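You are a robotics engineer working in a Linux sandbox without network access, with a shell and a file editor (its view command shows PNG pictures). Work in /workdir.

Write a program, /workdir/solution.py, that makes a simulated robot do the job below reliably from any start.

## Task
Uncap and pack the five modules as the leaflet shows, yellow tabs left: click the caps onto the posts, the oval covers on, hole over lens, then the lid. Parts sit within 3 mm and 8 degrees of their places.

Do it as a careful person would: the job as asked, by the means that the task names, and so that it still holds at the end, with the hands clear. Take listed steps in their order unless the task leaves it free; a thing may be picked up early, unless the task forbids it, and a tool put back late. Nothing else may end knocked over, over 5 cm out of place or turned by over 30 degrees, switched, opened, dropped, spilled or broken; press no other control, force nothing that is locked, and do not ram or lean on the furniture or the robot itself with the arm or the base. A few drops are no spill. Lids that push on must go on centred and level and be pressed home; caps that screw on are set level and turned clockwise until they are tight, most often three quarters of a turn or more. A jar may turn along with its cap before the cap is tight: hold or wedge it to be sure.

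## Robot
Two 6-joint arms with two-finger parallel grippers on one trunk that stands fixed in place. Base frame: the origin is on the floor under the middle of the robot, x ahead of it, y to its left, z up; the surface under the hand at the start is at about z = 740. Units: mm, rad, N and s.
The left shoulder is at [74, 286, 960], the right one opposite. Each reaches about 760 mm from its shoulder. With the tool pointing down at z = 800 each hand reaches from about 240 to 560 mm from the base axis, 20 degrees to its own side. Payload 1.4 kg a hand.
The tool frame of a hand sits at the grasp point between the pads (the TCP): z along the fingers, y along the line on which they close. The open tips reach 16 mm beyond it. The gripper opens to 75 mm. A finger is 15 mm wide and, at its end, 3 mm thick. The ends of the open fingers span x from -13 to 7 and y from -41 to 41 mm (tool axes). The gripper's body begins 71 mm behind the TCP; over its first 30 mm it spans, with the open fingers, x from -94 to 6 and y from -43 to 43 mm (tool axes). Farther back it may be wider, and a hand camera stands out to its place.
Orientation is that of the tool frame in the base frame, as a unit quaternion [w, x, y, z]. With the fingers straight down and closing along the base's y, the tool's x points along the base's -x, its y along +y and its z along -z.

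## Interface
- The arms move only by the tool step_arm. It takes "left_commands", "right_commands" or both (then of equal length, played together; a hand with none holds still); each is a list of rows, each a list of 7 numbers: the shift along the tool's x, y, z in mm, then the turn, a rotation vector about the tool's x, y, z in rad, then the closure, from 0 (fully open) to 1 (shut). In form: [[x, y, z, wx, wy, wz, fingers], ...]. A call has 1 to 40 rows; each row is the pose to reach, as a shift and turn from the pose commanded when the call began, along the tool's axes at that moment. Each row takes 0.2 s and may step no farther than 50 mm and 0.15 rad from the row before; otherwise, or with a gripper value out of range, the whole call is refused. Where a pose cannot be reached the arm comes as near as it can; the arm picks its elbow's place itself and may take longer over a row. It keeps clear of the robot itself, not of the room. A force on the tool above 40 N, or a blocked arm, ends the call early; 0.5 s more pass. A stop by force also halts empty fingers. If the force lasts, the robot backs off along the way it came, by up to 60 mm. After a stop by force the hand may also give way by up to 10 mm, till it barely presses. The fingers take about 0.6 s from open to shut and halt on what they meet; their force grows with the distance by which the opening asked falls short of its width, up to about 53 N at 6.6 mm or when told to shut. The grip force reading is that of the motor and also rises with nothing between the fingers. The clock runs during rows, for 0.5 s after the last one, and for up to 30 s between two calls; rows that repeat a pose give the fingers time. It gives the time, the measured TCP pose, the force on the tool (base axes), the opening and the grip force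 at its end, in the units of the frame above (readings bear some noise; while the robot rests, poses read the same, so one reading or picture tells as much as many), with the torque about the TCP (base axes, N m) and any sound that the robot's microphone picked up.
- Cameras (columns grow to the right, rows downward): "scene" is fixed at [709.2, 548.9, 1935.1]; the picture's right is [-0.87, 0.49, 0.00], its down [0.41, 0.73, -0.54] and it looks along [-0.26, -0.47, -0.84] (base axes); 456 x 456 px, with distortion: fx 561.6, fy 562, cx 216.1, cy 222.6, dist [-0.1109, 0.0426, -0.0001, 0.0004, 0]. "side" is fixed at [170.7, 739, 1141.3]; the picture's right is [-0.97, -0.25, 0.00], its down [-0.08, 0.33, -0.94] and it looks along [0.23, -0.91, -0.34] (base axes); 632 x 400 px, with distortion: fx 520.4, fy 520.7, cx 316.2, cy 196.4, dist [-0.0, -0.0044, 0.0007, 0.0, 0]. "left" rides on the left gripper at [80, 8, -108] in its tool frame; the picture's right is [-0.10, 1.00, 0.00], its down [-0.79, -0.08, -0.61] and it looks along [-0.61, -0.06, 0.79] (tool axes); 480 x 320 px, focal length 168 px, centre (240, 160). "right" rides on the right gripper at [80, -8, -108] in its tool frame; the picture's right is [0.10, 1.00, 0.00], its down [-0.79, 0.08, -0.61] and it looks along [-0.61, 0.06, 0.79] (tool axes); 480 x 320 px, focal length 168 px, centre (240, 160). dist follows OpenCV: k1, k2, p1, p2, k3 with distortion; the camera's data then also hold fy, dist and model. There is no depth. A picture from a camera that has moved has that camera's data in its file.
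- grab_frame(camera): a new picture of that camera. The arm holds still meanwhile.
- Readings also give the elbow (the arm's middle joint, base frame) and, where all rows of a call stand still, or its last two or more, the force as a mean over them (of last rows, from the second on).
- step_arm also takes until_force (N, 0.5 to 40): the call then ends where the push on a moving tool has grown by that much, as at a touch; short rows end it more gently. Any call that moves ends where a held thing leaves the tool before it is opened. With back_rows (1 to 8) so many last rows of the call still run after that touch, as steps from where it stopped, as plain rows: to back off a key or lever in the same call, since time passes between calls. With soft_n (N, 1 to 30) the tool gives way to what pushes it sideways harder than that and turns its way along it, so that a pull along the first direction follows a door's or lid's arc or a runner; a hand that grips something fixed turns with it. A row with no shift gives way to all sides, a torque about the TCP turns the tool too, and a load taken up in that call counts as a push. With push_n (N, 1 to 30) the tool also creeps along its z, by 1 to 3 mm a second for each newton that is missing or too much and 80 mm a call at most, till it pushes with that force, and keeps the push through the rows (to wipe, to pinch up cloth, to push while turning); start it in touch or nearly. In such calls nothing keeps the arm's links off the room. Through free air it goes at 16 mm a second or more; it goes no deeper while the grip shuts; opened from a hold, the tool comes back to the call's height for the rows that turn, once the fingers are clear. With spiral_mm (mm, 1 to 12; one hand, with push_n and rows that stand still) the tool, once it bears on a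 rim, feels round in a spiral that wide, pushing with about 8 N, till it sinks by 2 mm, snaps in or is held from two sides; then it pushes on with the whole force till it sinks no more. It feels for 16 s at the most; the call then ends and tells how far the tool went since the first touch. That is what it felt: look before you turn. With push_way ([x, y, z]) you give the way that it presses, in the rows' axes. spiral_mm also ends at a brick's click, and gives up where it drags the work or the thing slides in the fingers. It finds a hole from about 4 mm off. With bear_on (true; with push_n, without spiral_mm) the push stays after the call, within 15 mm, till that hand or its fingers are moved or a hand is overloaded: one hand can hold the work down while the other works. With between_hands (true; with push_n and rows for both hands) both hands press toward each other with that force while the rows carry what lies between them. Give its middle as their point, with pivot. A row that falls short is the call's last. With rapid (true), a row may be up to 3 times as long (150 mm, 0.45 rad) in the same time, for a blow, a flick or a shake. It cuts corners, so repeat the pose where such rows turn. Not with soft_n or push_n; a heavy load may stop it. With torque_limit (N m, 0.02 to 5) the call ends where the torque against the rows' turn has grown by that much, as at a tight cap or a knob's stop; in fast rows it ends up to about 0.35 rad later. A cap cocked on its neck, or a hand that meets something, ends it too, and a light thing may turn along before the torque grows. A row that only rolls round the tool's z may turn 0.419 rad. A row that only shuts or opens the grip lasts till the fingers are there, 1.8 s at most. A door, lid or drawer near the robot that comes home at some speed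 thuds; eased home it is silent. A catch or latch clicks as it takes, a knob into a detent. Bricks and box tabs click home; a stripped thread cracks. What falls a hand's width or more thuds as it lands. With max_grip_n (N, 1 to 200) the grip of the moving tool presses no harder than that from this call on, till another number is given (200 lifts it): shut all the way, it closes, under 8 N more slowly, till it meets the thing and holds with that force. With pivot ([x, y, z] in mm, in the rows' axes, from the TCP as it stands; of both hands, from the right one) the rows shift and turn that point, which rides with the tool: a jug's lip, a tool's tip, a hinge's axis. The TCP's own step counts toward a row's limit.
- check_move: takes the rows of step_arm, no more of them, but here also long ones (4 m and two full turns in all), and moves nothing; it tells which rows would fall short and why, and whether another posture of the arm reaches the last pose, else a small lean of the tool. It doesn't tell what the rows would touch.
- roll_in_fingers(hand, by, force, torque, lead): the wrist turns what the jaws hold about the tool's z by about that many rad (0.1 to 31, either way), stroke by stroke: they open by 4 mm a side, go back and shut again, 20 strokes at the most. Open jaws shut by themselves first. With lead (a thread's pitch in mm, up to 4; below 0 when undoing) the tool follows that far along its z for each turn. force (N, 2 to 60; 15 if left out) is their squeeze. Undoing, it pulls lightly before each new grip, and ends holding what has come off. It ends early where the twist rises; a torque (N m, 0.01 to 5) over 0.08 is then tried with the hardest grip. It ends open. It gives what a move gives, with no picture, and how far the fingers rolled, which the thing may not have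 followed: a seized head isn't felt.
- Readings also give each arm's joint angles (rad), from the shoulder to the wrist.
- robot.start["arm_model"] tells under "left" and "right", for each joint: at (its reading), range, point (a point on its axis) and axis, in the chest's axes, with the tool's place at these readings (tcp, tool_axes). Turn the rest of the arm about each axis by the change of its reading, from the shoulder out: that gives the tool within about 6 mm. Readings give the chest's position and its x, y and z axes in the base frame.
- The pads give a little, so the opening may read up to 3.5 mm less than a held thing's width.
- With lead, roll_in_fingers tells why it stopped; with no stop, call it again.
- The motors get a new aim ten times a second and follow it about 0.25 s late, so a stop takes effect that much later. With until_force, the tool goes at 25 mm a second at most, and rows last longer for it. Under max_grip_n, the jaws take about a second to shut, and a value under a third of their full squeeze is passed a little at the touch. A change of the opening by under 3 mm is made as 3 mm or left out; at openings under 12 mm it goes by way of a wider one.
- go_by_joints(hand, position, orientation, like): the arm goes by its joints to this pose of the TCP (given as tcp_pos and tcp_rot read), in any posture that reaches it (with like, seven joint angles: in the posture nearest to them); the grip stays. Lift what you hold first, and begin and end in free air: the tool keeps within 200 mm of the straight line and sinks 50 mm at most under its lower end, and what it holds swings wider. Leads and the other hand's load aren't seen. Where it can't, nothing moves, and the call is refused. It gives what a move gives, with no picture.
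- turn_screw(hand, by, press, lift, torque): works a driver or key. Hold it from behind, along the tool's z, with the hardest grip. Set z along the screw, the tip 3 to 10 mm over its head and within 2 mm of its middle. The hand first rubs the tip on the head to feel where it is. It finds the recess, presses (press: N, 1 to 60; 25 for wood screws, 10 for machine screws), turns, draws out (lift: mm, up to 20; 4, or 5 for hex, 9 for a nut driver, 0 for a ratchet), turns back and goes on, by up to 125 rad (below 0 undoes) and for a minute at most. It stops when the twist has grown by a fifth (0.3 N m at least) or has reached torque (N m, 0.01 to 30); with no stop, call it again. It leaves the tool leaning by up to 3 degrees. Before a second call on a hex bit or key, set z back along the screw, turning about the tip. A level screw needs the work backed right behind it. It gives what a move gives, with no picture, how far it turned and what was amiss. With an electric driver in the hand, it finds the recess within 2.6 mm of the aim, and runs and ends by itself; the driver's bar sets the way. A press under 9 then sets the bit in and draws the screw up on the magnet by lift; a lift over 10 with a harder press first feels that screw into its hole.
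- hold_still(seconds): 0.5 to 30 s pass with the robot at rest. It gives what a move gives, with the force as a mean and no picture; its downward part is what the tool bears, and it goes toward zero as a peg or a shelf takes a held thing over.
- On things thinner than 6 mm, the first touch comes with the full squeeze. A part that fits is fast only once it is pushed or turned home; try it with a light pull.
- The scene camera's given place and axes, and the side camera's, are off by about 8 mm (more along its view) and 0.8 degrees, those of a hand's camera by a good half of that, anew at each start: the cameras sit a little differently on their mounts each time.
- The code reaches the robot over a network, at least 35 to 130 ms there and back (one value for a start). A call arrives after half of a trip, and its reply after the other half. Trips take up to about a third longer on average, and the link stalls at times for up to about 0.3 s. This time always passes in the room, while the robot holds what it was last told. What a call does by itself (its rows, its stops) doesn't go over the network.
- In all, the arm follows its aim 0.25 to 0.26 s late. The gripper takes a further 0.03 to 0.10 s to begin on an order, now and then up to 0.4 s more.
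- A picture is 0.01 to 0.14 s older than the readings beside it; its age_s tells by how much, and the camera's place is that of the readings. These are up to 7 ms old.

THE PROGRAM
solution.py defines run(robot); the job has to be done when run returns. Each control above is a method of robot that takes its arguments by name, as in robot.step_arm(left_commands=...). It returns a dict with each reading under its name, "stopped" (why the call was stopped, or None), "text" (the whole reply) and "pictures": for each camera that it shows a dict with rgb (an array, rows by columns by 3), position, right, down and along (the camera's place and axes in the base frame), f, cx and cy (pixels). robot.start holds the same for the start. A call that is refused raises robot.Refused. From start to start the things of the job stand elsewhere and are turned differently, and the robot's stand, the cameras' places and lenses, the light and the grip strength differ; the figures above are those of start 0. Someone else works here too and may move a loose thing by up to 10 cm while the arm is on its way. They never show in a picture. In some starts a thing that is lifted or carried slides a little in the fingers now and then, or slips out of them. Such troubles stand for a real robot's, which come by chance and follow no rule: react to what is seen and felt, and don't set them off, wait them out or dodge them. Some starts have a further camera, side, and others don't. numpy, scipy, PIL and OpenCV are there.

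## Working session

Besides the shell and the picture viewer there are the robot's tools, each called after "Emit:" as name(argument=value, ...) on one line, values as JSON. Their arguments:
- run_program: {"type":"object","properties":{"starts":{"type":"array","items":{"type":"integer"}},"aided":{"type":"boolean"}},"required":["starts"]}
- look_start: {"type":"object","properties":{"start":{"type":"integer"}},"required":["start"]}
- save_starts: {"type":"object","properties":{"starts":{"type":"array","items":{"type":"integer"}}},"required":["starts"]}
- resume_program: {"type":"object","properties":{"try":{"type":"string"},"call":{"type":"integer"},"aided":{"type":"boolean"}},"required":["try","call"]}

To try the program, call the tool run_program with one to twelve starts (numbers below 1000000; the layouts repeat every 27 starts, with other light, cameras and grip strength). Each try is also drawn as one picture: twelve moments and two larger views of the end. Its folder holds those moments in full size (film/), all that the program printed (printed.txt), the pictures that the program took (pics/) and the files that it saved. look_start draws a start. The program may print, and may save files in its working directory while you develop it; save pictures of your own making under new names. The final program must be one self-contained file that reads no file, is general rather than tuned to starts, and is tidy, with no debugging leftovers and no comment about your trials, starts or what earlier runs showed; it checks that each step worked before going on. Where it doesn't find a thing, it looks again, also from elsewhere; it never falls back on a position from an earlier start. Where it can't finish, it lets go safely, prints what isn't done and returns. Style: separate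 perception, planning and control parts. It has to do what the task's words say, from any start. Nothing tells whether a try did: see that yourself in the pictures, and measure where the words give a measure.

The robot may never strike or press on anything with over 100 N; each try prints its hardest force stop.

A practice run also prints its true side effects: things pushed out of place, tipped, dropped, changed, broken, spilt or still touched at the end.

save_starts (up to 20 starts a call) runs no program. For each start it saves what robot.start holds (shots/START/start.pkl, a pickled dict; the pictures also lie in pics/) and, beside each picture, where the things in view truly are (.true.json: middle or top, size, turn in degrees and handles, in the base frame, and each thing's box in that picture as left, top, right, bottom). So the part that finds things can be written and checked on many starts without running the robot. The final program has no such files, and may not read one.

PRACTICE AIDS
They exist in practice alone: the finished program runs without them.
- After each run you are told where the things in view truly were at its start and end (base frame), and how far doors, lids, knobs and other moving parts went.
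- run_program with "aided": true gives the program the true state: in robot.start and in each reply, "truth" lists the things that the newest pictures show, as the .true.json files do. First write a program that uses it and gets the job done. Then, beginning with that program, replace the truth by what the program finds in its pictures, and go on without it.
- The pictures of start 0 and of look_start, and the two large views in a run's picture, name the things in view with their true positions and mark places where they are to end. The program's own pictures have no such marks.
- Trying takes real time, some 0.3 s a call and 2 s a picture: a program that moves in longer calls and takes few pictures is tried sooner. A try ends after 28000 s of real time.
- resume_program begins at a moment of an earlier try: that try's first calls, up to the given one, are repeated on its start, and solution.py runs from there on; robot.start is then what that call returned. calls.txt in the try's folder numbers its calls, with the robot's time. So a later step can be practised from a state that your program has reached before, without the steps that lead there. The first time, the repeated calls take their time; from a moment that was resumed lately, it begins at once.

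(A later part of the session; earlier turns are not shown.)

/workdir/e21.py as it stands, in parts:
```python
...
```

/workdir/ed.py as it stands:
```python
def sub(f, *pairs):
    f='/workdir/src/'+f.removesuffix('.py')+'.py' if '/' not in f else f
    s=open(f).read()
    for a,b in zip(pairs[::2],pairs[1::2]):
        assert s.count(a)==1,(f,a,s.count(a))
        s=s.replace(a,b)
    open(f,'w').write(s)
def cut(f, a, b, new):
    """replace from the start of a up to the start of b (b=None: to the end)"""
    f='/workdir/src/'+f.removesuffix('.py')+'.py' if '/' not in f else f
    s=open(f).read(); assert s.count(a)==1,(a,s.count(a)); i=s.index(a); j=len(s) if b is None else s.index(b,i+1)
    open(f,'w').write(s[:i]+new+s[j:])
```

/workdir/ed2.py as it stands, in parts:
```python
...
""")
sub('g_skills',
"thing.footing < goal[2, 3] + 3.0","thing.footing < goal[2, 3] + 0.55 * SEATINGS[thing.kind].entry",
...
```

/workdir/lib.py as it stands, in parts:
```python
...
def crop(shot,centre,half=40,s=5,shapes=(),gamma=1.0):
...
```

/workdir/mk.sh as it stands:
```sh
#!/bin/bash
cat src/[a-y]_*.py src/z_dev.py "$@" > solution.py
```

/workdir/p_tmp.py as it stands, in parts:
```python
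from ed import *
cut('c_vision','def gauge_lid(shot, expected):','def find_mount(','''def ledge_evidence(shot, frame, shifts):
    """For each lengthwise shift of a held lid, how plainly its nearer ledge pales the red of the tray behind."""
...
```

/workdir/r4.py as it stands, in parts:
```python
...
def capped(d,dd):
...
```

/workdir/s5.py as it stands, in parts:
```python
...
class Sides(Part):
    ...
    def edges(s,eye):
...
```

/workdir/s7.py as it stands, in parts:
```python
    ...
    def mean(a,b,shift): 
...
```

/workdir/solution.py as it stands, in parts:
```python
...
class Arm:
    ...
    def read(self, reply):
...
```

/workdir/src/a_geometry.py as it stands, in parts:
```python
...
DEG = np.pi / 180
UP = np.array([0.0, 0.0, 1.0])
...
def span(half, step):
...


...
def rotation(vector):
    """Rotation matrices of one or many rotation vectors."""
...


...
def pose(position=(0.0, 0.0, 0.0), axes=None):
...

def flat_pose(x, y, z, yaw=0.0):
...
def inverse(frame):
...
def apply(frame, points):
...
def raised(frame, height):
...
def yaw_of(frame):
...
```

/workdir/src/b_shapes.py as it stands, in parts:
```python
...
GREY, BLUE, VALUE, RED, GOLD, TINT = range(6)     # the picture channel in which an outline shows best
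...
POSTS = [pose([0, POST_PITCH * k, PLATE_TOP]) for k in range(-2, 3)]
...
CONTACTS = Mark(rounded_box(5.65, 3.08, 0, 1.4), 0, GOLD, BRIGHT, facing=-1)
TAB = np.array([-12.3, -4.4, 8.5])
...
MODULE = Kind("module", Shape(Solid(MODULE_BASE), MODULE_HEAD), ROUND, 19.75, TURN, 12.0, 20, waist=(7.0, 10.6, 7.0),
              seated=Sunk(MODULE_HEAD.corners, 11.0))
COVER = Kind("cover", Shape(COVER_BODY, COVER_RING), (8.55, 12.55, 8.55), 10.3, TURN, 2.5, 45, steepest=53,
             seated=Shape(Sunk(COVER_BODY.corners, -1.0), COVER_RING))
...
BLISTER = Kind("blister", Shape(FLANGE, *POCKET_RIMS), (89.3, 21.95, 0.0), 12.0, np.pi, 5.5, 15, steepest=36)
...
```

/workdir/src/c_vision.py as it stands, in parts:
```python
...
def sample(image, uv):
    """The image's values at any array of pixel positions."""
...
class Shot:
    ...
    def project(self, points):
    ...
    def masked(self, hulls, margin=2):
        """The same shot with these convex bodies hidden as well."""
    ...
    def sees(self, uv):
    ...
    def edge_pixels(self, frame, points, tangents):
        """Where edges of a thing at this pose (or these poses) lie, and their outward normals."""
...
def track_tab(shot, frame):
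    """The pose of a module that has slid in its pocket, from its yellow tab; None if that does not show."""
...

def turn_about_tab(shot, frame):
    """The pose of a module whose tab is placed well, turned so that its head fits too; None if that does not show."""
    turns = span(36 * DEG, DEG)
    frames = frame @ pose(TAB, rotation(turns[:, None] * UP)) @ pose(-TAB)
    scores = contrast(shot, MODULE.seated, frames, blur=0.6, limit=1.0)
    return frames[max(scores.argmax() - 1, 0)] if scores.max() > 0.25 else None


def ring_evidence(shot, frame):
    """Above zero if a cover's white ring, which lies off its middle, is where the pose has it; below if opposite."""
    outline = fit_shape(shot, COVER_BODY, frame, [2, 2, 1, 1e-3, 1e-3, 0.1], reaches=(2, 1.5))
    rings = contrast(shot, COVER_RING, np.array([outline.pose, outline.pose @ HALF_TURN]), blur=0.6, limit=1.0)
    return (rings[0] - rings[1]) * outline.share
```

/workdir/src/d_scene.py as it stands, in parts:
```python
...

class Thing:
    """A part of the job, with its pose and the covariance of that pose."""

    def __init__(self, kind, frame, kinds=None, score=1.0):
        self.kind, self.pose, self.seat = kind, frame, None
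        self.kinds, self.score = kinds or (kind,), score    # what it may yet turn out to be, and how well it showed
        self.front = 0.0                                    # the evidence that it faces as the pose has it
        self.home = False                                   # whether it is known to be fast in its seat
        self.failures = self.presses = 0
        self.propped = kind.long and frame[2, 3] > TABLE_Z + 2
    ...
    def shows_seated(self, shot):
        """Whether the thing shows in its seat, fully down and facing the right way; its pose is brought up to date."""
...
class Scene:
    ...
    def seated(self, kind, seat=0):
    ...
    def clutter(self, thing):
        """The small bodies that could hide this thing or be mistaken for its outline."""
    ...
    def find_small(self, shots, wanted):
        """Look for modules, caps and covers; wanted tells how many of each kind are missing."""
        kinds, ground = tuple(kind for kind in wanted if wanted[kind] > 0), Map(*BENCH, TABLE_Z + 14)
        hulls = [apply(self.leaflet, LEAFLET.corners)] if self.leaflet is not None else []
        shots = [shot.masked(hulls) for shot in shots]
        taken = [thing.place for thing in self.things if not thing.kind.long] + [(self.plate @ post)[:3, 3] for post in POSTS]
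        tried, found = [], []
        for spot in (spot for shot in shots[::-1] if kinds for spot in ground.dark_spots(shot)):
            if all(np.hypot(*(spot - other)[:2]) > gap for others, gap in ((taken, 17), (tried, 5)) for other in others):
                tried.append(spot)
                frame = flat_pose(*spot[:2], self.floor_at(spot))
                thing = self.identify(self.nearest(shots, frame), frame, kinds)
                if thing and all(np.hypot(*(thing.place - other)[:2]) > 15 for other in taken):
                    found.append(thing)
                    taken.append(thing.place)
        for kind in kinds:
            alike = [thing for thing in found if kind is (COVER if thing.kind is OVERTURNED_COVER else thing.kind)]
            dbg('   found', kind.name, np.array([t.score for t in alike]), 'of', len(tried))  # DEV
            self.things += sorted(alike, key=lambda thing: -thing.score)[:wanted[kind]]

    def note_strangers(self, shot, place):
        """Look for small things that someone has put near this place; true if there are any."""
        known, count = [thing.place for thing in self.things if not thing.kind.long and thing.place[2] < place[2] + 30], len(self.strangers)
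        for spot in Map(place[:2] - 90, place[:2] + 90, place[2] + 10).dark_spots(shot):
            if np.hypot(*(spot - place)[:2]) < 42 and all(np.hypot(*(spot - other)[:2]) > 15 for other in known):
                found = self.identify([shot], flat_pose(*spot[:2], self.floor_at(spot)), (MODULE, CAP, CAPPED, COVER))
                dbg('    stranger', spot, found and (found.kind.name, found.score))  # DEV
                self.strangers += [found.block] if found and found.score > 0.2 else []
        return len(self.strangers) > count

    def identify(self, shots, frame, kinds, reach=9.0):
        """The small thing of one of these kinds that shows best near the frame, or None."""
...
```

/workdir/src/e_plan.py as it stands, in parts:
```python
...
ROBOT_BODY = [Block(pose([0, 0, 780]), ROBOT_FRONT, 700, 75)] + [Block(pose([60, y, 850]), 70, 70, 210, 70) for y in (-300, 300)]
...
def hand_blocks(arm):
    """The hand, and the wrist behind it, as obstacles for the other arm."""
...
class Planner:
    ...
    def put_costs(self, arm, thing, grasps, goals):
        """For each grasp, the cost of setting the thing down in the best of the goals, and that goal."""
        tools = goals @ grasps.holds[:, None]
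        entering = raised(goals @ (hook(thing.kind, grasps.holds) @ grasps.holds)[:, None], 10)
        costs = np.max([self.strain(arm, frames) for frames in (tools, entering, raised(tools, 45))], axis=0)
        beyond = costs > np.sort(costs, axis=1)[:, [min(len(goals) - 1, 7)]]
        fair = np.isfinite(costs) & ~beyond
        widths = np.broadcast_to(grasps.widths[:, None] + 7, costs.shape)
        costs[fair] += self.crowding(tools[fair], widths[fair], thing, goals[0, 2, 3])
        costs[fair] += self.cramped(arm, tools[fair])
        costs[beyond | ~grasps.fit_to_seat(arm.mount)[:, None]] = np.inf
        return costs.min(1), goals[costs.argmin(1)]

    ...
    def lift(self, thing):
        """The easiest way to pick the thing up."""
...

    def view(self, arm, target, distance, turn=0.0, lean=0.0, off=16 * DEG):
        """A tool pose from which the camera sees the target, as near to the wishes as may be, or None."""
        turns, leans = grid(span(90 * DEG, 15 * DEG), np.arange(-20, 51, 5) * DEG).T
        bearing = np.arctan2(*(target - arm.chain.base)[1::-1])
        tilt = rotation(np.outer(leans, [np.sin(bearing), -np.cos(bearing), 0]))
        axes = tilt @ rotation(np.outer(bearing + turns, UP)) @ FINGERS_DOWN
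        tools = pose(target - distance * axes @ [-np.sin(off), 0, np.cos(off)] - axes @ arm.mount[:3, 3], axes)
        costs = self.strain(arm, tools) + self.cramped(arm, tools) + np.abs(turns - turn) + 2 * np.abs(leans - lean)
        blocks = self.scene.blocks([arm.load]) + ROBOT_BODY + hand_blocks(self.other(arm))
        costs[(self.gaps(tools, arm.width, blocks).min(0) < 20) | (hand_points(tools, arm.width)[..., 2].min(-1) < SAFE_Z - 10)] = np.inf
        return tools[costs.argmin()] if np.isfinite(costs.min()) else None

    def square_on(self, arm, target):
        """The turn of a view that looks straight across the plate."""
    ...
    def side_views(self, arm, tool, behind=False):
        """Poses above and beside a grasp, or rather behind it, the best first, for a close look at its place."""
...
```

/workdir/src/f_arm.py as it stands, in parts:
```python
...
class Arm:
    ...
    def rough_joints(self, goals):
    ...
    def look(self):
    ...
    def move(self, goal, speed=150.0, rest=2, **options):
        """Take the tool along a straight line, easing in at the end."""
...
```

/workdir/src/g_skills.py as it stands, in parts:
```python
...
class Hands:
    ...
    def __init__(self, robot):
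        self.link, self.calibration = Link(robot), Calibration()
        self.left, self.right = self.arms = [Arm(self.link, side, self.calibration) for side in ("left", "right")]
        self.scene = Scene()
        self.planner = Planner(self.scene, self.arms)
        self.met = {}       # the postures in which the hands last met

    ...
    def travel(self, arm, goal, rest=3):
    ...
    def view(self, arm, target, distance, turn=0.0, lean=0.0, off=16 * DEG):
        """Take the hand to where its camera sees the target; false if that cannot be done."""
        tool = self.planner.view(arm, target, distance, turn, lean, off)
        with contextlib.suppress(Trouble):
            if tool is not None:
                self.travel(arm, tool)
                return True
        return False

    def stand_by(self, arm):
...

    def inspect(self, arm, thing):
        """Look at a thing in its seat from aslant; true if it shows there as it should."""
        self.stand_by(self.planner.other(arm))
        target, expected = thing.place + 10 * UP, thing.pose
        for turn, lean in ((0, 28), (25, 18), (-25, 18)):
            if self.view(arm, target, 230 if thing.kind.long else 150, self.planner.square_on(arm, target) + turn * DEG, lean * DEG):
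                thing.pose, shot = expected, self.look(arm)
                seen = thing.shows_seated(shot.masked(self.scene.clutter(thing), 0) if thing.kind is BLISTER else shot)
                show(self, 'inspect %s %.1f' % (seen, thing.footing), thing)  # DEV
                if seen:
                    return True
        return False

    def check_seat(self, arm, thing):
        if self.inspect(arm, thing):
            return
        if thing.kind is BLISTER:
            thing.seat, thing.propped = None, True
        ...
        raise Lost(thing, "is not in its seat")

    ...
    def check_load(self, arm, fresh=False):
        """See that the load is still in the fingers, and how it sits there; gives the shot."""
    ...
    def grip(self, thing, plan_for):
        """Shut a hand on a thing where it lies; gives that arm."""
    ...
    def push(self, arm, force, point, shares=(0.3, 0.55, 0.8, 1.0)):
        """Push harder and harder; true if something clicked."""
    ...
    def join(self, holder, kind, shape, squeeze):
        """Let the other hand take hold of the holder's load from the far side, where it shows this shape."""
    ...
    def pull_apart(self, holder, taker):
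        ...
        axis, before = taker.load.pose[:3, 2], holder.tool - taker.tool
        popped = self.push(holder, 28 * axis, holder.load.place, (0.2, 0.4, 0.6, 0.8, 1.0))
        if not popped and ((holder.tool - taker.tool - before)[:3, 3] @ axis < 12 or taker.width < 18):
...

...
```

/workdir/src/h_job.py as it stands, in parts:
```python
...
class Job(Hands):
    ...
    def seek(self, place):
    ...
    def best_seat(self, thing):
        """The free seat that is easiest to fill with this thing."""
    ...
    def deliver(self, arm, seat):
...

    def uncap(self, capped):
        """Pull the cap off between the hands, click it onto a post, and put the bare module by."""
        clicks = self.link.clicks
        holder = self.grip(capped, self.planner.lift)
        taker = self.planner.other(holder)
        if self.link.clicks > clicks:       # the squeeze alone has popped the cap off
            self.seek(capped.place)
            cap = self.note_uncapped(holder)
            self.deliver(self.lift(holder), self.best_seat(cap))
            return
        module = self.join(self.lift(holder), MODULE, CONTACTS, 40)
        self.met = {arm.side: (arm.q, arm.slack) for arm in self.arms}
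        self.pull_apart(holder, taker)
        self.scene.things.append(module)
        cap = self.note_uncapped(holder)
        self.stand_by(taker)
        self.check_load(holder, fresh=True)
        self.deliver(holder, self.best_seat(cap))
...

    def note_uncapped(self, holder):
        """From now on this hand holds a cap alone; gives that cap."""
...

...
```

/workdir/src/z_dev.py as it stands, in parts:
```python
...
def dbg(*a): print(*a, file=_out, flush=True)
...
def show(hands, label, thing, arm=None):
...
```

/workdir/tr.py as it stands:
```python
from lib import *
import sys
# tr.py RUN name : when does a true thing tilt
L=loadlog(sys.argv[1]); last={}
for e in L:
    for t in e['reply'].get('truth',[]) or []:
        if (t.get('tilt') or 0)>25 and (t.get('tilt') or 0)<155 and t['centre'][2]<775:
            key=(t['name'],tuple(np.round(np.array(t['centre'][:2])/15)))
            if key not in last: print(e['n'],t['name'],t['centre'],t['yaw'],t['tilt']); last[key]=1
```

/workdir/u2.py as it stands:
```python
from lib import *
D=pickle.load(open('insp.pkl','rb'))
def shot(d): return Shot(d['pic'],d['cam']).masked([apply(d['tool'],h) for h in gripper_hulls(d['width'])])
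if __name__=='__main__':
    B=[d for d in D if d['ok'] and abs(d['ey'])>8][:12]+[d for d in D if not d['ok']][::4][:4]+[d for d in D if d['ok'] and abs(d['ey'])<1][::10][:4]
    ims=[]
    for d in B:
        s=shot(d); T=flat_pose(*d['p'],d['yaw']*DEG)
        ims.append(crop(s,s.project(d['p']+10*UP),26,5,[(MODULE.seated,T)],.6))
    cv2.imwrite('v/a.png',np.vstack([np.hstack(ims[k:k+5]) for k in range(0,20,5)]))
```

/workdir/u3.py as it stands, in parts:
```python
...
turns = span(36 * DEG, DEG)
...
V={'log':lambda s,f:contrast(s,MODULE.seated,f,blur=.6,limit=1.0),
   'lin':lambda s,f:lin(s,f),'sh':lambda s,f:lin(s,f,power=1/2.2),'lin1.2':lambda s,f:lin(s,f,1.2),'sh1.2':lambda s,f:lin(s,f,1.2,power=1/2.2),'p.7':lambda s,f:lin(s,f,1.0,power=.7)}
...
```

```bash
cd /workdir && cat >> u3.py <<'E'
ims=[]
for d in D:
    s=shot(d); t=d['t']; T=track_tab(s,flat_pose(*t['centre'][:2],751,-90*DEG))
    if T is None: ims.append(crop(s,s.project(d['p']+10*UP),26,5,[],.6)); continue
    frames = T @ pose(TAB, rotation(turns[:, None] * UP)) @ pose(-TAB)
    sc=V['p.7'](s,frames); F=frames[sc.argmax()]; e=yaw_of(F)/DEG-t['yaw']-2
    if abs(e)>5 or sc.max()<.2:
        print(d['run'],d['n'],'%.0f %.2f'%(e,sc.max()),t['yaw'],t['tilt'],F[:2,3]-t['centre'][:2],apply(inverse(F),s.eye)); ims.append(crop(s,s.project(d['p']+10*UP),26,5,[(MODULE.seated,F)],.6))
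ims=(ims+[0*ims[0]]*10)[:10]
cv2.imwrite('v/a.png',np.vstack([np.hstack(ims[k:k+5]) for k in range(0,10,5)]))
E
python u3.py | tail -n +8
```

```text
045_start1 1004 6 0.66 -93.0 0 [ 0.82 -0.44] [  22.08 -105.51  114.34]
049_start543 755 5 0.51 -92.0 0 [-0.08 -1.01] [ 78.56 -83.82 104.05]
049_start549 586 0 0.19 -90.0 0 [-0.07 -1.23] [ -49.68 -122.38   83.17]
049_start549 588 -1 0.20 -90.0 0 [ 0.93 -1.33] [ -46.67 -122.25   82.83]
049_start549 620 -4 0.19 -90.0 0 [-0.48 -0.54] [ -50.73 -121.94   82.63]
049_start549 1277 -10 0.58 -93.0 0 [-3.54  0.47] [ 63.79 -74.43 117.73]
049_start549 1378 -10 0.42 -94.0 0 [-2.19  0.97] [ 66.13 -76.62 119.61]
049_start549 1462 -11 0.35 -94.0 0 [-2.36  1.52] [ 68.89 -77.27 120.44]
049_start549 1548 -11 0.41 -94.0 0 [-2.76  1.7 ] [ 70.   -79.08 119.48]
049_start549 1607 -2 0.18 -90.0 0 [-0.28 -0.91] [ -47.53 -124.92   80.93]
049_start549 1609 -3 0.19 -90.0 0 [-1.04  0.35] [ -43.49 -123.33   82.38]
049_start553 1140 5 0.75 -91.0 0 [0.5  0.96] [-50.94 -92.04 118.06]
```

View /workdir/v/a.png

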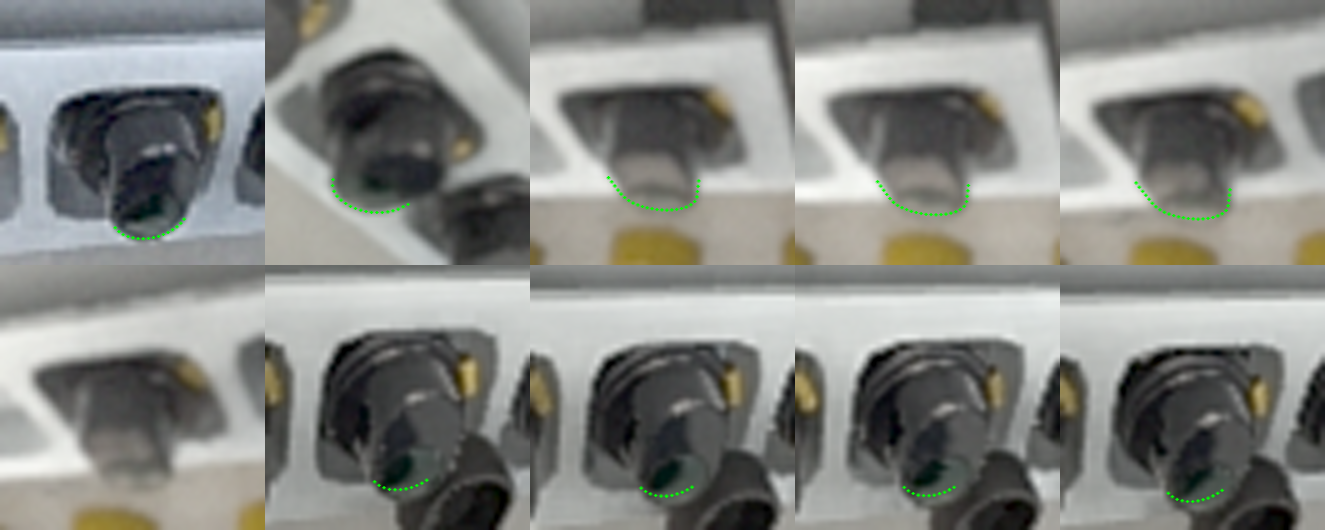

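```bash
cd /workdir && cat > p_edit.py <<'E'
from ed import *
cut('c_vision','def turn_about_tab','def ring_evidence','''def turn_about_tab(shot, frame):
    """The pose of a module whose tab is placed well, turned so that its head fits too; None if that does not show."""
    frames = frame @ pose(TAB, rotation(span(36 * DEG, DEG)[:, None] * UP)) @ pose(-TAB)
    uv, normals, _ = shot.edge_pixels(frames, *MODULE.seated.edges(apply(inverse(frame), shot.eye))[:2])
    if not uv.size:
        return None
    image = cv2.GaussianBlur(shot.channels[GREY], (0, 0), 0.6) ** 0.7
    outside, inside = sample(image, uv + normals), sample(image, uv - normals)
    scores = ((outside - inside) * shot.sees(uv)).mean(1) / np.percentile(outside, 90)
    return frames[max(scores.argmax() - 2, 0)] if scores.max() > 0.15 else None


''')
sub('e_plan','''    def view(self, arm, target, distance, turn=0.0, lean=0.0, off=16 * DEG):
        """A tool pose from which the camera sees the target, as near to the wishes as may be, or None."""''',
'''    def view(self, arm, target, distance, turn=0.0, lean=0.0, off=16 * DEG, tried=()):
        """A tool pose from which the camera sees the target, as near to the wishes as may be but from a new side, or None."""''',
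'''        blocks = self.scene.blocks([arm.load]) + ROBOT_BODY + hand_blocks(self.other(arm))
        costs[(self''','''        costs += sum(3 * (np.linalg.norm((tools @ arm.mount)[:, :3, 3] - eye, axis=1) < distance / 4) for eye in tried)
        blocks = self.scene.blocks([arm.load]) + ROBOT_BODY + hand_blocks(self.other(arm))
        costs[(self''',
'''        beyond = costs > np.sort''','''        if thing.kind is COVER:     # it has to be aimed very finely, which a stretched elbow does badly
            costs += 5 * np.maximum(1.3 - arm.rough_joints(entering)[0][..., 2], 0)
        beyond = costs > np.sort''')
sub('g_skills','''    def view(self, arm, target, distance, turn=0.0, lean=0.0, off=16 * DEG):''','''    def view(self, arm, target, distance, turn=0.0, lean=0.0, off=16 * DEG, tried=()):''',
'tool = self.planner.view(arm, target, distance, turn, lean, off)','tool = self.planner.view(arm, target, distance, turn, lean, off, tried)',
'''self.push(holder, 28 * axis, holder.load.place, (0.2, 0.4, 0.6, 0.8, 1.0))''','''self.push(holder, 50 * axis, holder.load.place, (0.11, 0.22, 0.33, 0.45, 0.6, 0.8, 1.0))''')
cut('g_skills','    def inspect(self, arm, thing):','    def check_seat','''    def inspect(self, arm, thing):
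        """Look at a thing in its seat from aslant, if need be with the other hand too; true if it shows as it should."""
        target, expected, other, eyes = thing.place + 10 * UP, thing.pose, self.planner.other(arm), []
        for looker, turn, lean in ((arm, 0, 28), (arm, 25, 18), (other, 0, 28), (arm, -25, 18)):
            self.stand_by(self.planner.other(looker))
            turn = self.planner.square_on(looker, target) + turn * DEG
            if self.view(looker, target, 230 if thing.kind.long else 150, turn, lean * DEG, tried=eyes):
                thing.pose, shot = expected, self.look(looker)
                eyes.append(shot.eye)
                seen = thing.shows_seated(shot.masked(self.scene.clutter(thing), 0) if thing.kind is BLISTER else shot)
                show(self, 'inspect %s %.1f' % (seen, thing.footing), thing)  # DEV
                if seen:
                    self.stand_by(other)
                    return True
        return False

''')
sub('d_scene','''        taken = [thing.place for thing in self.things if not thing.kind.long] + [(self.plate @ post)[:3, 3] for post in POSTS]
''','''        taken = [thing.place for thing in self.things if not thing.kind.long]
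        posts = [(self.plate @ post)[:3, 3] for post in POSTS]
''','''            if all(np.hypot(*(spot - other)[:2]) > gap for others, gap in ((taken, 17), (tried, 5)) for other in others):''',
'''            if apart(spot, taken + posts, 17) and apart(spot, tried, 5):''',
'''if thing and all(np.hypot(*(thing.place - other)[:2]) > 15 for other in taken):''','''if thing and apart(thing.place, taken, 15) and apart(thing.place, posts, 11 + thing.kind.size[0]):''',
'''all(np.hypot(*(spot - other)[:2]) > 15 for other in known):''','''apart(spot, known, 15):''',
'''class Thing:
''','''def apart(place, others, gap):
    return all(np.hypot(*(place - other)[:2]) > gap for other in others)


class Thing:
''')
cut('h_job','    def uncap(self, capped):','        self.met = {','''    def uncap(self, capped):
        """Pull the cap off between the hands, click it onto a post, and put the bare module by."""
        clicks = self.link.clicks
        holder = self.grip(capped, self.planner.lift)
        taker, place, popped = self.planner.other(holder), capped.place, self.link.clicks > clicks
        if popped and self.leaves_module(holder):
            cap = self.note_uncapped(holder)
            self.check_load(holder, fresh=True)
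            return self.deliver(holder, self.best_seat(cap))
        try:
            module = self.join(self.lift(holder), MODULE, CONTACTS, 40)
        except Trouble:
            if popped and holder.load:
                self.note_uncapped(holder)
                self.seek(place)
            raise
''')
sub('h_job','''    def note_uncapped(self, holder):''','''    def leaves_module(self, holder):
        """Lift a cap that the squeeze alone has popped off; true if its module is seen to stay behind."""
        frame, views = holder.load.level, self.planner.side_views(holder, holder.tool, behind=True)
        self.move(holder, raised(holder.tool, 22), 30)
        for tool in views[:3]:
            self.travel(holder, tool)
            module = self.scene.identify([self.look(holder).masked([holder.load.hull], 3)], frame, (MODULE,), 12)
            dbg('    left behind', module and module.score)  # DEV
            if module:
                self.scene.things.append(module)
                return True
        return False

    def note_uncapped(self, holder):''')
E
python p_edit.py && grep -n "pop" runs/049_start*/dev.txt | head -0; cat t6.py | head -30
```

```text
import pickle,numpy as np
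R=pickle.load(open('dips.pkl','rb'))
for kind,ins in (('cover',-1.2),('module',-1.2),('cap',2)):
    print(kind)
    for lo,hi in ((0,.6),(.6,.7),(.7,.8),(.8,.9),(.9,1.0),(1.0,1.2),(1.2,1.5),(1.5,3)):
        r=[x for x in R if x[2]==kind and lo<=x[8]<hi]
        if r: print('  J3 %.1f-%.1f n %d calls %.1f in %.2f'%(lo,hi,len(r),np.mean([x[4] for x in r]),np.mean([x[5]<ins for x in r])), sorted({x[0][4:].replace('start','') for x in r}))
```

```bash
cd /workdir && grep -c "" runs/0[34]*/dev.txt | awk -F: '$2>400' | wc -l; grep -H "TROUBLE.*\(slipped\|shifted\)" runs/0[34]*/dev.txt | cut -c6-90 | uniq -c; grep -H "thud" runs/0[34]*/dev.txt | cut -c6-150 | head; ./mk.sh e21.py; python -c "import ast;ast.parse(open('solution.py').read())"
```

```text
35
      1 041_start3/dev.txt:TROUBLE the module has shifted in the fingers
      9 041_start4/dev.txt:TROUBLE the module has shifted in the fingers
      7 041_start6/dev.txt:TROUBLE the module has shifted in the fingers
      1 042_start3/dev.txt:TROUBLE the cover has shifted in the fingers
      2 042_start6/dev.txt:TROUBLE the cover slipped out of the fingers
      1 043_start2/dev.txt:TROUBLE the blister slipped out of the fingers
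      1 043_start8/dev.txt:TROUBLE the cover has shifted in the fingers
      2 044_start13/dev.txt:TROUBLE the cover has shifted in the fingers
      1 044_start14/dev.txt:TROUBLE the lid slipped out of the fingers
      1 044_start15/dev.txt:TROUBLE the cover has shifted in the fingers
      1 044_start16/dev.txt:TROUBLE the capped module has shifted in the fingers
      1 044_start16/dev.txt:TROUBLE the cover has shifted in the fingers
      3 044_start9/dev.txt:TROUBLE the cover has shifted in the fingers
      1 045_start14/dev.txt:TROUBLE the lid slipped out of the fingers
      1 045_start2/dev.txt:TROUBLE the cover slipped out of the fingers
      1 046_start294/dev.txt:TROUBLE the blister slipped out of the fingers
      1 049_start549/dev.txt:TROUBLE the cover slipped out of the fingers
      1 049_start550/dev.txt:TROUBLE the cap has shifted in the fingers
```

Emit:
run_program(starts=[555,557,558,559,560,561,562,563], aided=true)

```text
start 555: the program ran to its end; ended at 1787 s after 1056 calls; force stops 0; side effects: none; picture: runs/052_start555/film.png
truly, at the start (base frame, mm): blister strip middle [354.0, -256.0, 746.0], turned -92.0 degrees; sample module middle [420.0, 362.0, 758.0], turned -35.0 degrees; sample module middle [452.0, 262.0, 758.0], turned -130.0 degrees; sample module middle [380.0, 291.0, 758.0], turned 40.0 degrees; sample module middle [305.0, 320.0, 758.0], turned -90.0 degrees; sample module middle [338.0, 218.0, 758.0], turned 90.0 degrees; round transport cap middle [420.0, 362.0, 765.0], turned -35.0 degrees; oval face cover middle [518.0, -232.0, 753.0], turned -148.0 degrees; round transport cap middle [452.0, 262.0, 765.0], turned -130.0 degrees; oval face cover middle [446.0, -227.0, 753.0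], turned -132.0 degrees; round transport cap middle [380.0, 291.0, 765.0], turned 40.0 degrees; oval face cover middle [503.0, -292.0, 753.0], turned -166.0 degrees; round transport cap middle [305.0, 320.0, 765.0], turned -90.0 degrees; oval face cover middle [433.0, -393.0, 753.0], turned 67.0 degrees; round transport cap middle [338.0, 218.0, 765.0], turned 90.0 degrees; oval face cover middle [442.0, -336.0, 753.0], turned 161.0 degrees
truly, at the end (base frame, mm): blister strip middle [396.0, 29.0, 756.0], turned -90.0 degrees; sample module middle [396.0, 62.0, 761.0], turned -89.0 degrees; sample module middle [396.0, 96.0, 761.0], turned -95.0 degrees; sample module middle [397.0, -4.0, 761.0], turned -92.0 degrees; sample module middle [395.0, -38.0, 761.0], turned -90.0 degrees; sample module middle [395.0, 29.0, 761.0], turned -89.0 degrees; round transport cap middle [470.0, -15.0, 767.0], turned 30.0 degrees; oval face cover middle [395.0, -38.0, 768.0], turned -89.0 degrees; round transport cap middle [470.0, 30.0, 767.0], turned 99.0 degrees; oval face cover middle [396.0, 62.0, 768.0], turned -90.0 degrees; round transport cap middle [470.0, 120.0, 767.0], turned 88.0 degrees; oval face cover middle [397.0, -4.0, 768.0], turned -91.0 degrees; round transport cap middle [470.0, -60.0, 767.0], turned -1.0 degrees; oval face cover middle [397.0, 96.0, 768.0], turned -93.0 degrees; round transport cap middle [470.0, 75.0, 767.0], turned 134.0 degrees; oval face cover middle [395.0, 29.0, 768.0], turned -89.0 degrees
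All five modules are packed.
calls 1056 cpu 133

start 557: the program ran to its end; ended at 4697 s after 2399 calls; force stops 0; side effects: strip cover is still touched; strip cover does not stay where it was left; picture: runs/052_start557/film.png
truly, at the start (base frame, mm): blister strip middle [298.0, -242.0, 746.0], turned 85.0 degrees; sample module middle [426.0, 366.0, 758.0], turned -73.0 degrees; sample module middle [390.0, 267.0, 758.0], turned -168.0 degrees; sample module middle [350.0, 334.0, 758.0], turned 2.0 degrees; sample module middle [309.0, 401.0, 758.0], turned -128.0 degrees; sample module middle [273.0, 301.0, 758.0], turned 52.0 degrees; round transport cap middle [426.0, 366.0, 765.0], turned -73.0 degrees; oval face cover middle [429.0, -174.0, 745.0], turned 94.0 degrees; round transport cap middle [390.0, 267.0, 765.0], turned -168.0 degrees; oval face cover middle [440.0, -268.0, 753.0], turned -81.0 degrees; round transport cap middle [350.0, 334.0, 765.0], turned 2.0 degrees; oval face cover middle [593.0, -218.0, 745.0], turned -170.0 degrees; round transport cap middle [309.0, 401.0, 765.0], turned -128.0 degrees; oval face cover middle [520.0, -216.0, 745.0], turned -16.0 degrees; round transport cap middle [273.0, 301.0, 765.0], turned 52.0 degrees; oval face cover middle [430.0, -404.0, 753.0], turned 96.0 degrees
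truly, at the end (base frame, mm): blister strip middle [344.0, 29.0, 756.0], turned 90.0 degrees; sample module middle [343.0, -6.0, 761.0], turned -89.0 degrees; sample module middle [343.0, 62.0, 761.0], turned -88.0 degrees; sample module middle [522.0, 93.0, 752.0], turned -95.0 degrees; sample module middle [344.0, 28.0, 761.0], turned -90.0 degrees; sample module middle [343.0, 98.0, 761.0], turned -88.0 degrees; round transport cap middle [420.0, 120.0, 768.0], turned -152.0 degrees; oval face cover middle [429.0, -174.0, 745.0], turned 94.0 degrees; round transport cap middle [420.0, 30.0, 767.0], turned 50.0 degrees; oval face cover middle [344.0, 28.0, 768.0], turned -92.0 degrees; round transport cap middle [277.0, -19.0, 746.0], turned -81.0 degrees; oval face cover middle [272.0, 177.0, 759.0], turned -145.0 degrees; round transport cap middle [420.0, -15.0, 767.0], turned -58.0 degrees; oval face cover middle [343.0, -6.0, 768.0], turned -90.0 degrees; round transport cap middle [420.0, 75.0, 767.0], turned -60.0 degrees; oval face cover middle [343.0, 98.0, 768.0], turned -87.0 degrees
EXC ^^^^^^^^^^^^^^^^^^^^
  File "solution.py", line 2061, in travel
    raise Trouble(f"the {arm.side} hand did not get through: {reply['stopped']}")
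sol.Trouble: the right hand did not get through: None

start 558: the program ran to its end; ended at 1882 s after 1151 calls; force stops 0; side effects: none; picture: runs/052_start558/film.png
truly, at the start (base frame, mm): blister strip middle [354.0, -297.0, 746.0], turned -83.0 degrees; sample module middle [530.0, 254.0, 758.0], turned -84.0 degrees; sample module middle [476.0, 164.0, 758.0], turned -179.0 degrees; sample module middle [450.0, 238.0, 758.0], turned -9.0 degrees; sample module middle [423.0, 313.0, 758.0], turned -139.0 degrees; sample module middle [368.0, 221.0, 758.0], turned 41.0 degrees; round transport cap middle [530.0, 254.0, 765.0], turned -84.0 degrees; oval face cover middle [566.0, -296.0, 745.0], turned 77.0 degrees; round transport cap middle [476.0, 164.0, 765.0], turned -179.0 degrees; oval face cover middle [460.0, -324.0, 753.0], turned -105.0 degrees; round transport cap middle [450.0, 238.0, 765.0], turned -9.0 degrees; oval face cover middle [608.0, -436.0, 745.0], turned 42.0 degrees; round transport cap middle [423.0, 313.0, 765.0], turned -139.0 degrees; oval face cover middle [597.0, -490.0, 745.0], turned -90.0 degrees; round transport cap middle [368.0, 221.0, 765.0], turned 41.0 degrees; oval face cover middle [504.0, -496.0, 745.0], turned 23.0 degrees
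truly, at the end (base frame, mm): blister strip middle [395.0, -70.0, 756.0], turned 90.0 degrees; sample module middle [393.0, -70.0, 761.0], turned -89.0 degrees; sample module middle [393.0, -138.0, 761.0], turned -89.0 degrees; sample module middle [393.0, -37.0, 761.0], turned -89.0 degrees; sample module middle [393.0, -3.0, 761.0], turned -88.0 degrees; sample module middle [393.0, -104.0, 761.0], turned -90.0 degrees; round transport cap middle [470.0, -70.0, 767.0], turned -83.0 degrees; oval face cover middle [394.0, -138.0, 768.0], turned -90.0 degrees; round transport cap middle [470.0, 20.0, 767.0], turned -160.0 degrees; oval face cover middle [393.0, -70.0, 768.0], turned -90.0 degrees; round transport cap middle [470.0, -115.0, 767.0], turned -111.0 degrees; oval face cover middle [393.0, -37.0, 768.0], turned -90.0 degrees; round transport cap middle [470.0, -160.0, 767.0], turned 179.0 degrees; oval face cover middle [394.0, -3.0, 768.0], turned -87.0 degrees; round transport cap middle [470.0, -25.0, 767.0], turned 119.0 degrees; oval face cover middle [394.0, -104.0, 768.0], turned -91.0 degrees
All five modules are packed.
calls 1151 cpu 156

start 559: the program ran to its end; ended at 1748 s after 1069 calls; force stops 0; side effects: none; picture: runs/052_start559/film.png
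truly, at the start (base frame, mm): blister strip middle [344.0, -339.0, 746.0], turned -94.0 degrees; sample module middle [403.0, 298.0, 758.0], turned -59.0 degrees; sample module middle [392.0, 193.0, 758.0], turned -154.0 degrees; sample module middle [338.0, 249.0, 758.0], turned 16.0 degrees; sample module middle [281.0, 305.0, 758.0], turned -114.0 degrees; sample module middle [270.0, 199.0, 758.0], turned 66.0 degrees; round transport cap middle [403.0, 298.0, 765.0], turned -59.0 degrees; oval face cover middle [589.0, -325.0, 745.0], turned 129.0 degrees; round transport cap middle [392.0, 193.0, 765.0], turned -154.0 degrees; oval face cover middle [505.0, -272.0, 753.0], turned 173.0 degrees; round transport cap middle [338.0, 249.0, 765.0], turned 16.0 degrees; oval face cover middle [527.0, -348.0, 753.0], turned -20.0 degrees; round transport cap middle [281.0, 305.0, 765.0], turned -114.0 degrees; oval face cover middle [461.0, -397.0, 753.0], turned -80.0 degrees; round transport cap middle [270.0, 199.0, 765.0], turned 66.0 degrees; oval face cover middle [392.0, -426.0, 745.0], turned 58.0 degrees
truly, at the end (base frame, mm): blister strip middle [395.0, -69.0, 756.0], turned -90.0 degrees; sample module middle [394.0, -3.0, 761.0], turned -85.0 degrees; sample module middle [393.0, -70.0, 761.0], turned -91.0 degrees; sample module middle [394.0, -137.0, 761.0], turned -89.0 degrees; sample module middle [394.0, -103.0, 761.0], turned -92.0 degrees; sample module middle [394.0, -35.0, 761.0], turned -91.0 degrees; round transport cap middle [470.0, 20.0, 767.0], turned 165.0 degrees; oval face cover middle [394.0, -35.0, 768.0], turned -89.0 degrees; round transport cap middle [470.0, -115.0, 767.0], turned -104.0 degrees; oval face cover middle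 [394.0, -70.0, 768.0], turned -90.0 degrees; round transport cap middle [470.0, -25.0, 767.0], turned -137.0 degrees; oval face cover middle [394.0, -2.0, 768.0], turned -86.0 degrees; round transport cap middle [470.0, -160.0, 767.0], turned 34.0 degrees; oval face cover middle [394.0, -137.0, 768.0], turned -90.0 degrees; round transport cap middle [470.0, -70.0, 767.0], turned 11.0 degrees; oval face cover middle [394.0, -103.0, 768.0], turned -90.0 degrees
All five modules are packed.
calls 1069 cpu 148

start 560: the program ran to its end; ended at 2209 s after 1376 calls; force stops 0; side effects: none; picture: runs/052_start560/film.png
truly, at the start (base frame, mm): blister strip middle [349.0, -251.0, 746.0], turned -89.0 degrees; sample module middle [491.0, 384.0, 758.0], turned -67.0 degrees; sample module middle [465.0, 282.0, 758.0], turned -162.0 degrees; sample module middle [419.0, 345.0, 758.0], turned 8.0 degrees; sample module middle [371.0, 408.0, 758.0], turned -122.0 degrees; sample module middle [345.0, 304.0, 758.0], turned 58.0 degrees; round transport cap middle [491.0, 384.0, 765.0], turned -67.0 degrees; oval face cover middle [601.0, -120.0, 745.0], turned 50.0 degrees; round transport cap middle [465.0, 282.0, 765.0], turned -162.0 degrees; oval face cover middle [528.0, -101.0, 745.0], turned 43.0 degrees; round transport cap middle [419.0, 345.0, 765.0], turned 8.0 degrees; oval face cover middle [477.0, -283.0, 753.0], turned -142.0 degrees; round transport cap middle [371.0, 408.0, 765.0], turned -122.0 degrees; oval face cover middle [420.0, -318.0, 753.0], turned 137.0 degrees; round transport cap middle [345.0, 304.0, 765.0], turned 58.0 degrees; oval face cover middle [710.0, -252.0, 745.0], turned -9.0 degrees
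truly, at the end (base frame, mm): blister strip middle [395.0, 31.0, 756.0], turned -90.0 degrees; sample module middle [395.0, 64.0, 761.0], turned -90.0 degrees; sample module middle [394.0, 99.0, 764.0], turned -91.0 degrees; sample module middle [394.0, -35.0, 761.0], turned -92.0 degrees; sample module middle [394.0, 31.0, 761.0], turned -91.0 degrees; sample module middle [395.0, -3.0, 761.0], turned -95.0 degrees; round transport cap middle [470.0, 120.0, 767.0], turned -66.0 degrees; oval face cover middle [400.0, 99.0, 764.0], turned -91.0 degrees; round transport cap middle [470.0, 75.0, 767.0], turned 78.0 degrees; oval face cover middle [395.0, 64.0, 768.0], turned -89.0 degrees; round transport cap middle [470.0, -15.0, 767.0], turned -150.0 degrees; oval face cover middle [394.0, -35.0, 768.0], turned -90.0 degrees; round transport cap middle [470.0, 30.0, 767.0], turned 102.0 degrees; oval face cover middle [394.0, 31.0, 768.0], turned -90.0 degrees; round transport cap middle [470.0, -60.0, 767.0], turned -114.0 degrees; oval face cover middle [395.0, -3.0, 768.0], turned -92.0 degrees
All five modules are packed.
calls 1376 cpu 167

start 561: the program ran to its end; ended at 1913 s after 1184 calls; force stops 0; side effects: none; picture: runs/052_start561/film.png
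truly, at the start (base frame, mm): blister strip middle [326.0, -66.0, 746.0], turned 84.0 degrees; sample module middle [404.0, 209.0, 758.0], turned -58.0 degrees; sample module middle [395.0, 104.0, 758.0], turned -153.0 degrees; sample module middle [340.0, 159.0, 758.0], turned 17.0 degrees; sample module middle [282.0, 213.0, 758.0], turned -113.0 degrees; sample module middle [273.0, 107.0, 758.0], turned 67.0 degrees; round transport cap middle [404.0, 209.0, 765.0], turned -58.0 degrees; oval face cover middle [426.0, -348.0, 753.0], turned -113.0 degrees; round transport cap middle [395.0, 104.0, 765.0], turned -153.0 degrees; oval face cover middle [417.0, -418.0, 753.0], turned 125.0 degrees; round transport cap middle [340.0, 159.0, 765.0], turned 17.0 degrees; oval face cover middle [626.0, -331.0, 745.0], turned 1.0 degrees; round transport cap middle [282.0, 213.0, 765.0], turned -113.0 degrees; oval face cover middle [483.0, -545.0, 745.0], turned -135.0 degrees; round transport cap middle [273.0, 107.0, 765.0], turned 67.0 degrees; oval face cover middle [471.0, -484.0, 753.0], turned -175.0 degrees
truly, at the end (base frame, mm): blister strip middle [395.0, -119.0, 756.0], turned 90.0 degrees; sample module middle [393.0, -187.0, 761.0], turned -91.0 degrees; sample module middle [394.0, -52.0, 761.0], turned -90.0 degrees; sample module middle [393.0, -153.0, 761.0], turned -90.0 degrees; sample module middle [394.0, -86.0, 761.0], turned -89.0 degrees; sample module middle [393.0, -120.0, 761.0], turned -94.0 degrees; round transport cap middle [470.0, -30.0, 767.0], turned 165.0 degrees; oval face cover middle [393.0, -153.0, 768.0], turned -91.0 degrees; round transport cap middle [470.0, -75.0, 767.0], turned 37.0 degrees; oval face cover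 middle [394.0, -52.0, 768.0], turned -89.0 degrees; round transport cap middle [470.0, -120.0, 767.0], turned 12.0 degrees; oval face cover middle [393.0, -120.0, 768.0], turned -91.0 degrees; round transport cap middle [470.0, -165.0, 767.0], turned 107.0 degrees; oval face cover middle [394.0, -86.0, 768.0], turned -90.0 degrees; round transport cap middle [470.0, -210.0, 767.0], turned -167.0 degrees; oval face cover middle [393.0, -187.0, 768.0], turned -91.0 degrees
All five modules are packed.
calls 1184 cpu 177

start 562: the program ran to its end; ended at 2207 s after 1430 calls; force stops 0; side effects: none; picture: runs/052_start562/film.png
truly, at the start (base frame, mm): blister strip middle [319.0, -33.0, 746.0], turned 85.0 degrees; sample module middle [482.0, 339.0, 758.0], turned -67.0 degrees; sample module middle [457.0, 237.0, 758.0], turned -162.0 degrees; sample module middle [411.0, 300.0, 758.0], turned 8.0 degrees; sample module middle [363.0, 363.0, 758.0], turned -122.0 degrees; sample module middle [337.0, 259.0, 758.0], turned 58.0 degrees; round transport cap middle [482.0, 339.0, 765.0], turned -67.0 degrees; oval face cover middle [564.0, -163.0, 745.0], turned -27.0 degrees; round transport cap middle [457.0, 237.0, 765.0], turned -162.0 degrees; oval face cover middle [478.0, -244.0, 753.0], turned -82.0 degrees; round transport cap middle [411.0, 300.0, 765.0], turned 8.0 degrees; oval face cover middle [547.0, -286.0, 753.0], turned 116.0 degrees; round transport cap middle [363.0, 363.0, 765.0], turned -122.0 degrees; oval face cover middle [482.0, -317.0, 753.0], turned -27.0 degrees; round transport cap middle [337.0, 259.0, 765.0], turned 58.0 degrees; oval face cover middle [502.0, -400.0, 753.0], turned -149.0 degrees
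truly, at the end (base frame, mm): blister strip middle [446.0, -20.0, 756.0], turned 90.0 degrees; sample module middle [445.0, -20.0, 761.0], turned -90.0 degrees; sample module middle [446.0, 47.0, 761.0], turned -93.0 degrees; sample module middle [444.0, 13.0, 761.0], turned -91.0 degrees; sample module middle [444.0, -55.0, 761.0], turned -87.0 degrees; sample module middle [446.0, -88.0, 761.0], turned -88.0 degrees; round transport cap middle [520.0, -110.0, 767.0], turned -53.0 degrees; oval face cover middle [444.0, 13.0, 768.0], turned -89.0 degrees; round transport cap middle [520.0, 25.0, 767.0], turned -89.0 degrees; oval face cover middle [446.0, -88.0, 768.0], turned -90.0 degrees; round transport cap middle [520.0, -20.0, 767.0], turned 30.0 degrees; oval face cover middle [446.0, 47.0, 768.0], turned -91.0 degrees; round transport cap middle [520.0, -65.0, 767.0], turned 140.0 degrees; oval face cover middle [444.0, -55.0, 768.0], turned -90.0 degrees; round transport cap middle [520.0, 70.0, 767.0], turned -48.0 degrees; oval face cover middle [445.0, -20.0, 768.0], turned -89.0 degrees
All five modules are packed.
calls 1430 cpu 173

start 563: the program ran to its end; ended at 4974 s after 2658 calls; force stops 0; side effects: none; picture: runs/052_start563/film.png
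truly, at the start (base frame, mm): blister strip middle [352.0, -263.0, 746.0], turned 80.0 degrees; sample module middle [449.0, 385.0, 758.0], turned -32.0 degrees; sample module middle [487.0, 287.0, 758.0], turned -127.0 degrees; sample module middle [413.0, 312.0, 758.0], turned 43.0 degrees; sample module middle [337.0, 336.0, 758.0], turned -87.0 degrees; sample module middle [376.0, 236.0, 758.0], turned 93.0 degrees; round transport cap middle [449.0, 385.0, 765.0], turned -32.0 degrees; oval face cover middle [528.0, -212.0, 753.0], turned -172.0 degrees; round transport cap middle [487.0, 287.0, 765.0], turned -127.0 degrees; oval face cover middle [460.0, -224.0, 753.0], turned -105.0 degrees; round transport cap middle [413.0, 312.0, 765.0], turned 43.0 degrees; oval face cover middle [635.0, -237.0, 745.0], turned 152.0 degrees; round transport cap middle [337.0, 336.0, 765.0], turned -87.0 degrees; oval face cover middle [364.0, -401.0, 745.0], turned 151.0 degrees; round transport cap middle [376.0, 236.0, 765.0], turned 93.0 degrees; oval face cover middle [661.0, -358.0, 745.0], turned 124.0 degrees
truly, at the end (base frame, mm): blister strip middle [394.0, 30.0, 756.0], turned 90.0 degrees; sample module middle [393.0, -4.0, 761.0], turned -89.0 degrees; sample module middle [394.0, -38.0, 761.0], turned -91.0 degrees; sample module middle [419.0, 307.0, 758.0], turned 44.0 degrees; sample module middle [393.0, 64.0, 761.0], turned -90.0 degrees; sample module middle [393.0, 31.0, 761.0], turned -87.0 degrees; round transport cap middle [470.0, 75.0, 767.0], turned -164.0 degrees; oval face cover middle [481.0, -291.0, 753.0], turned -167.0 degrees; round transport cap middle [470.0, 120.0, 767.0], turned -100.0 degrees; oval face cover middle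 [395.0, -38.0, 768.0], turned -90.0 degrees; round transport cap middle [295.0, 19.0, 746.0], turned -95.0 degrees; oval face cover middle [393.0, 64.0, 768.0], turned -90.0 degrees; round transport cap middle [470.0, -15.0, 767.0], turned 119.0 degrees; oval face cover middle [393.0, -4.0, 768.0], turned -90.0 degrees; round transport cap middle [470.0, 30.0, 767.0], turned -44.0 degrees; oval face cover middle [393.0, 31.0, 768.0], turned -89.0 degrees
Not done: 1 caps on the posts, 1 modules in the pockets, 1 covers on the modules, the lid on the blister
calls 2658 cpu 451
```

```bash
cd /workdir; for s in 555 557 558 559 560 561 562 563; do echo == $s; grep -n "TROUBLE\|CRASH\|left behind\|thud" runs/052_start$s/dev.txt | cut -c1-110 | head -14; done; python tr.py 052_start557; python tr.py 052_start560;  python tr.py 052_start563
```

```text
== 555
311:TROUBLE the fingers do not close on the module's head
== 557
212:    left behind 0.43704901933670043
255:TROUBLE the right hand does not see the capped module in the other
291:TROUBLE the cap has shifted in the fingers
347:TROUBLE the capped module is not where it was
392:TROUBLE no cap is in sight
435:TROUBLE no cap is in sight
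480:TROUBLE no cap is in sight
524:TROUBLE no cap is in sight
569:TROUBLE no cap is in sight
612:TROUBLE no cap is in sight
659:TROUBLE no cap is in sight
702:TROUBLE no cap is in sight
843:TROUBLE no module is in sight
875:TROUBLE no module is in sight
== 558
42:TROUBLE the blister is not where it was
== 559
== 560
317:   # 434 step_arm stopped in row 7 (right hand): the held thing left the tool; the commanded pose is now t
319:TROUBLE the right hand did not get through: stopped in row 7 (right hand): the held thing left the tool; t
322:TROUBLE the module slipped out of the fingers
== 561
== 562
152:TROUBLE there is no free spot for the module
276:TROUBLE the cap has shifted in the fingers
== 563
168:TROUBLE the capped module has shifted in the fingers
340:TROUBLE the capped module is not where it was
383:TROUBLE no cap is in sight
425:TROUBLE no cap is in sight
468:TROUBLE no cap is in sight
510:TROUBLE no cap is in sight
553:TROUBLE no cap is in sight
595:TROUBLE no cap is in sight
638:TROUBLE no cap is in sight
681:TROUBLE no cap is in sight
725:TROUBLE no cap is in sight
868:TROUBLE no module is in sight
898:TROUBLE no module is in sight
931:TROUBLE no module is in sight
308 sample module [522.0, 93.0, 752.0] -95.0 105
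1317 sample module [398.0, 100.0, 767.0] -90.0 58
1317 oval face cover [404.0, 100.0, 770.0] -91.0 58
1349 sample module [397.0, 98.0, 767.0] -91.0 60
1365 oval face cover [402.0, 97.0, 770.0] -93.0 60
2556 sample module [390.0, 32.0, 766.0] -87.0 30
```

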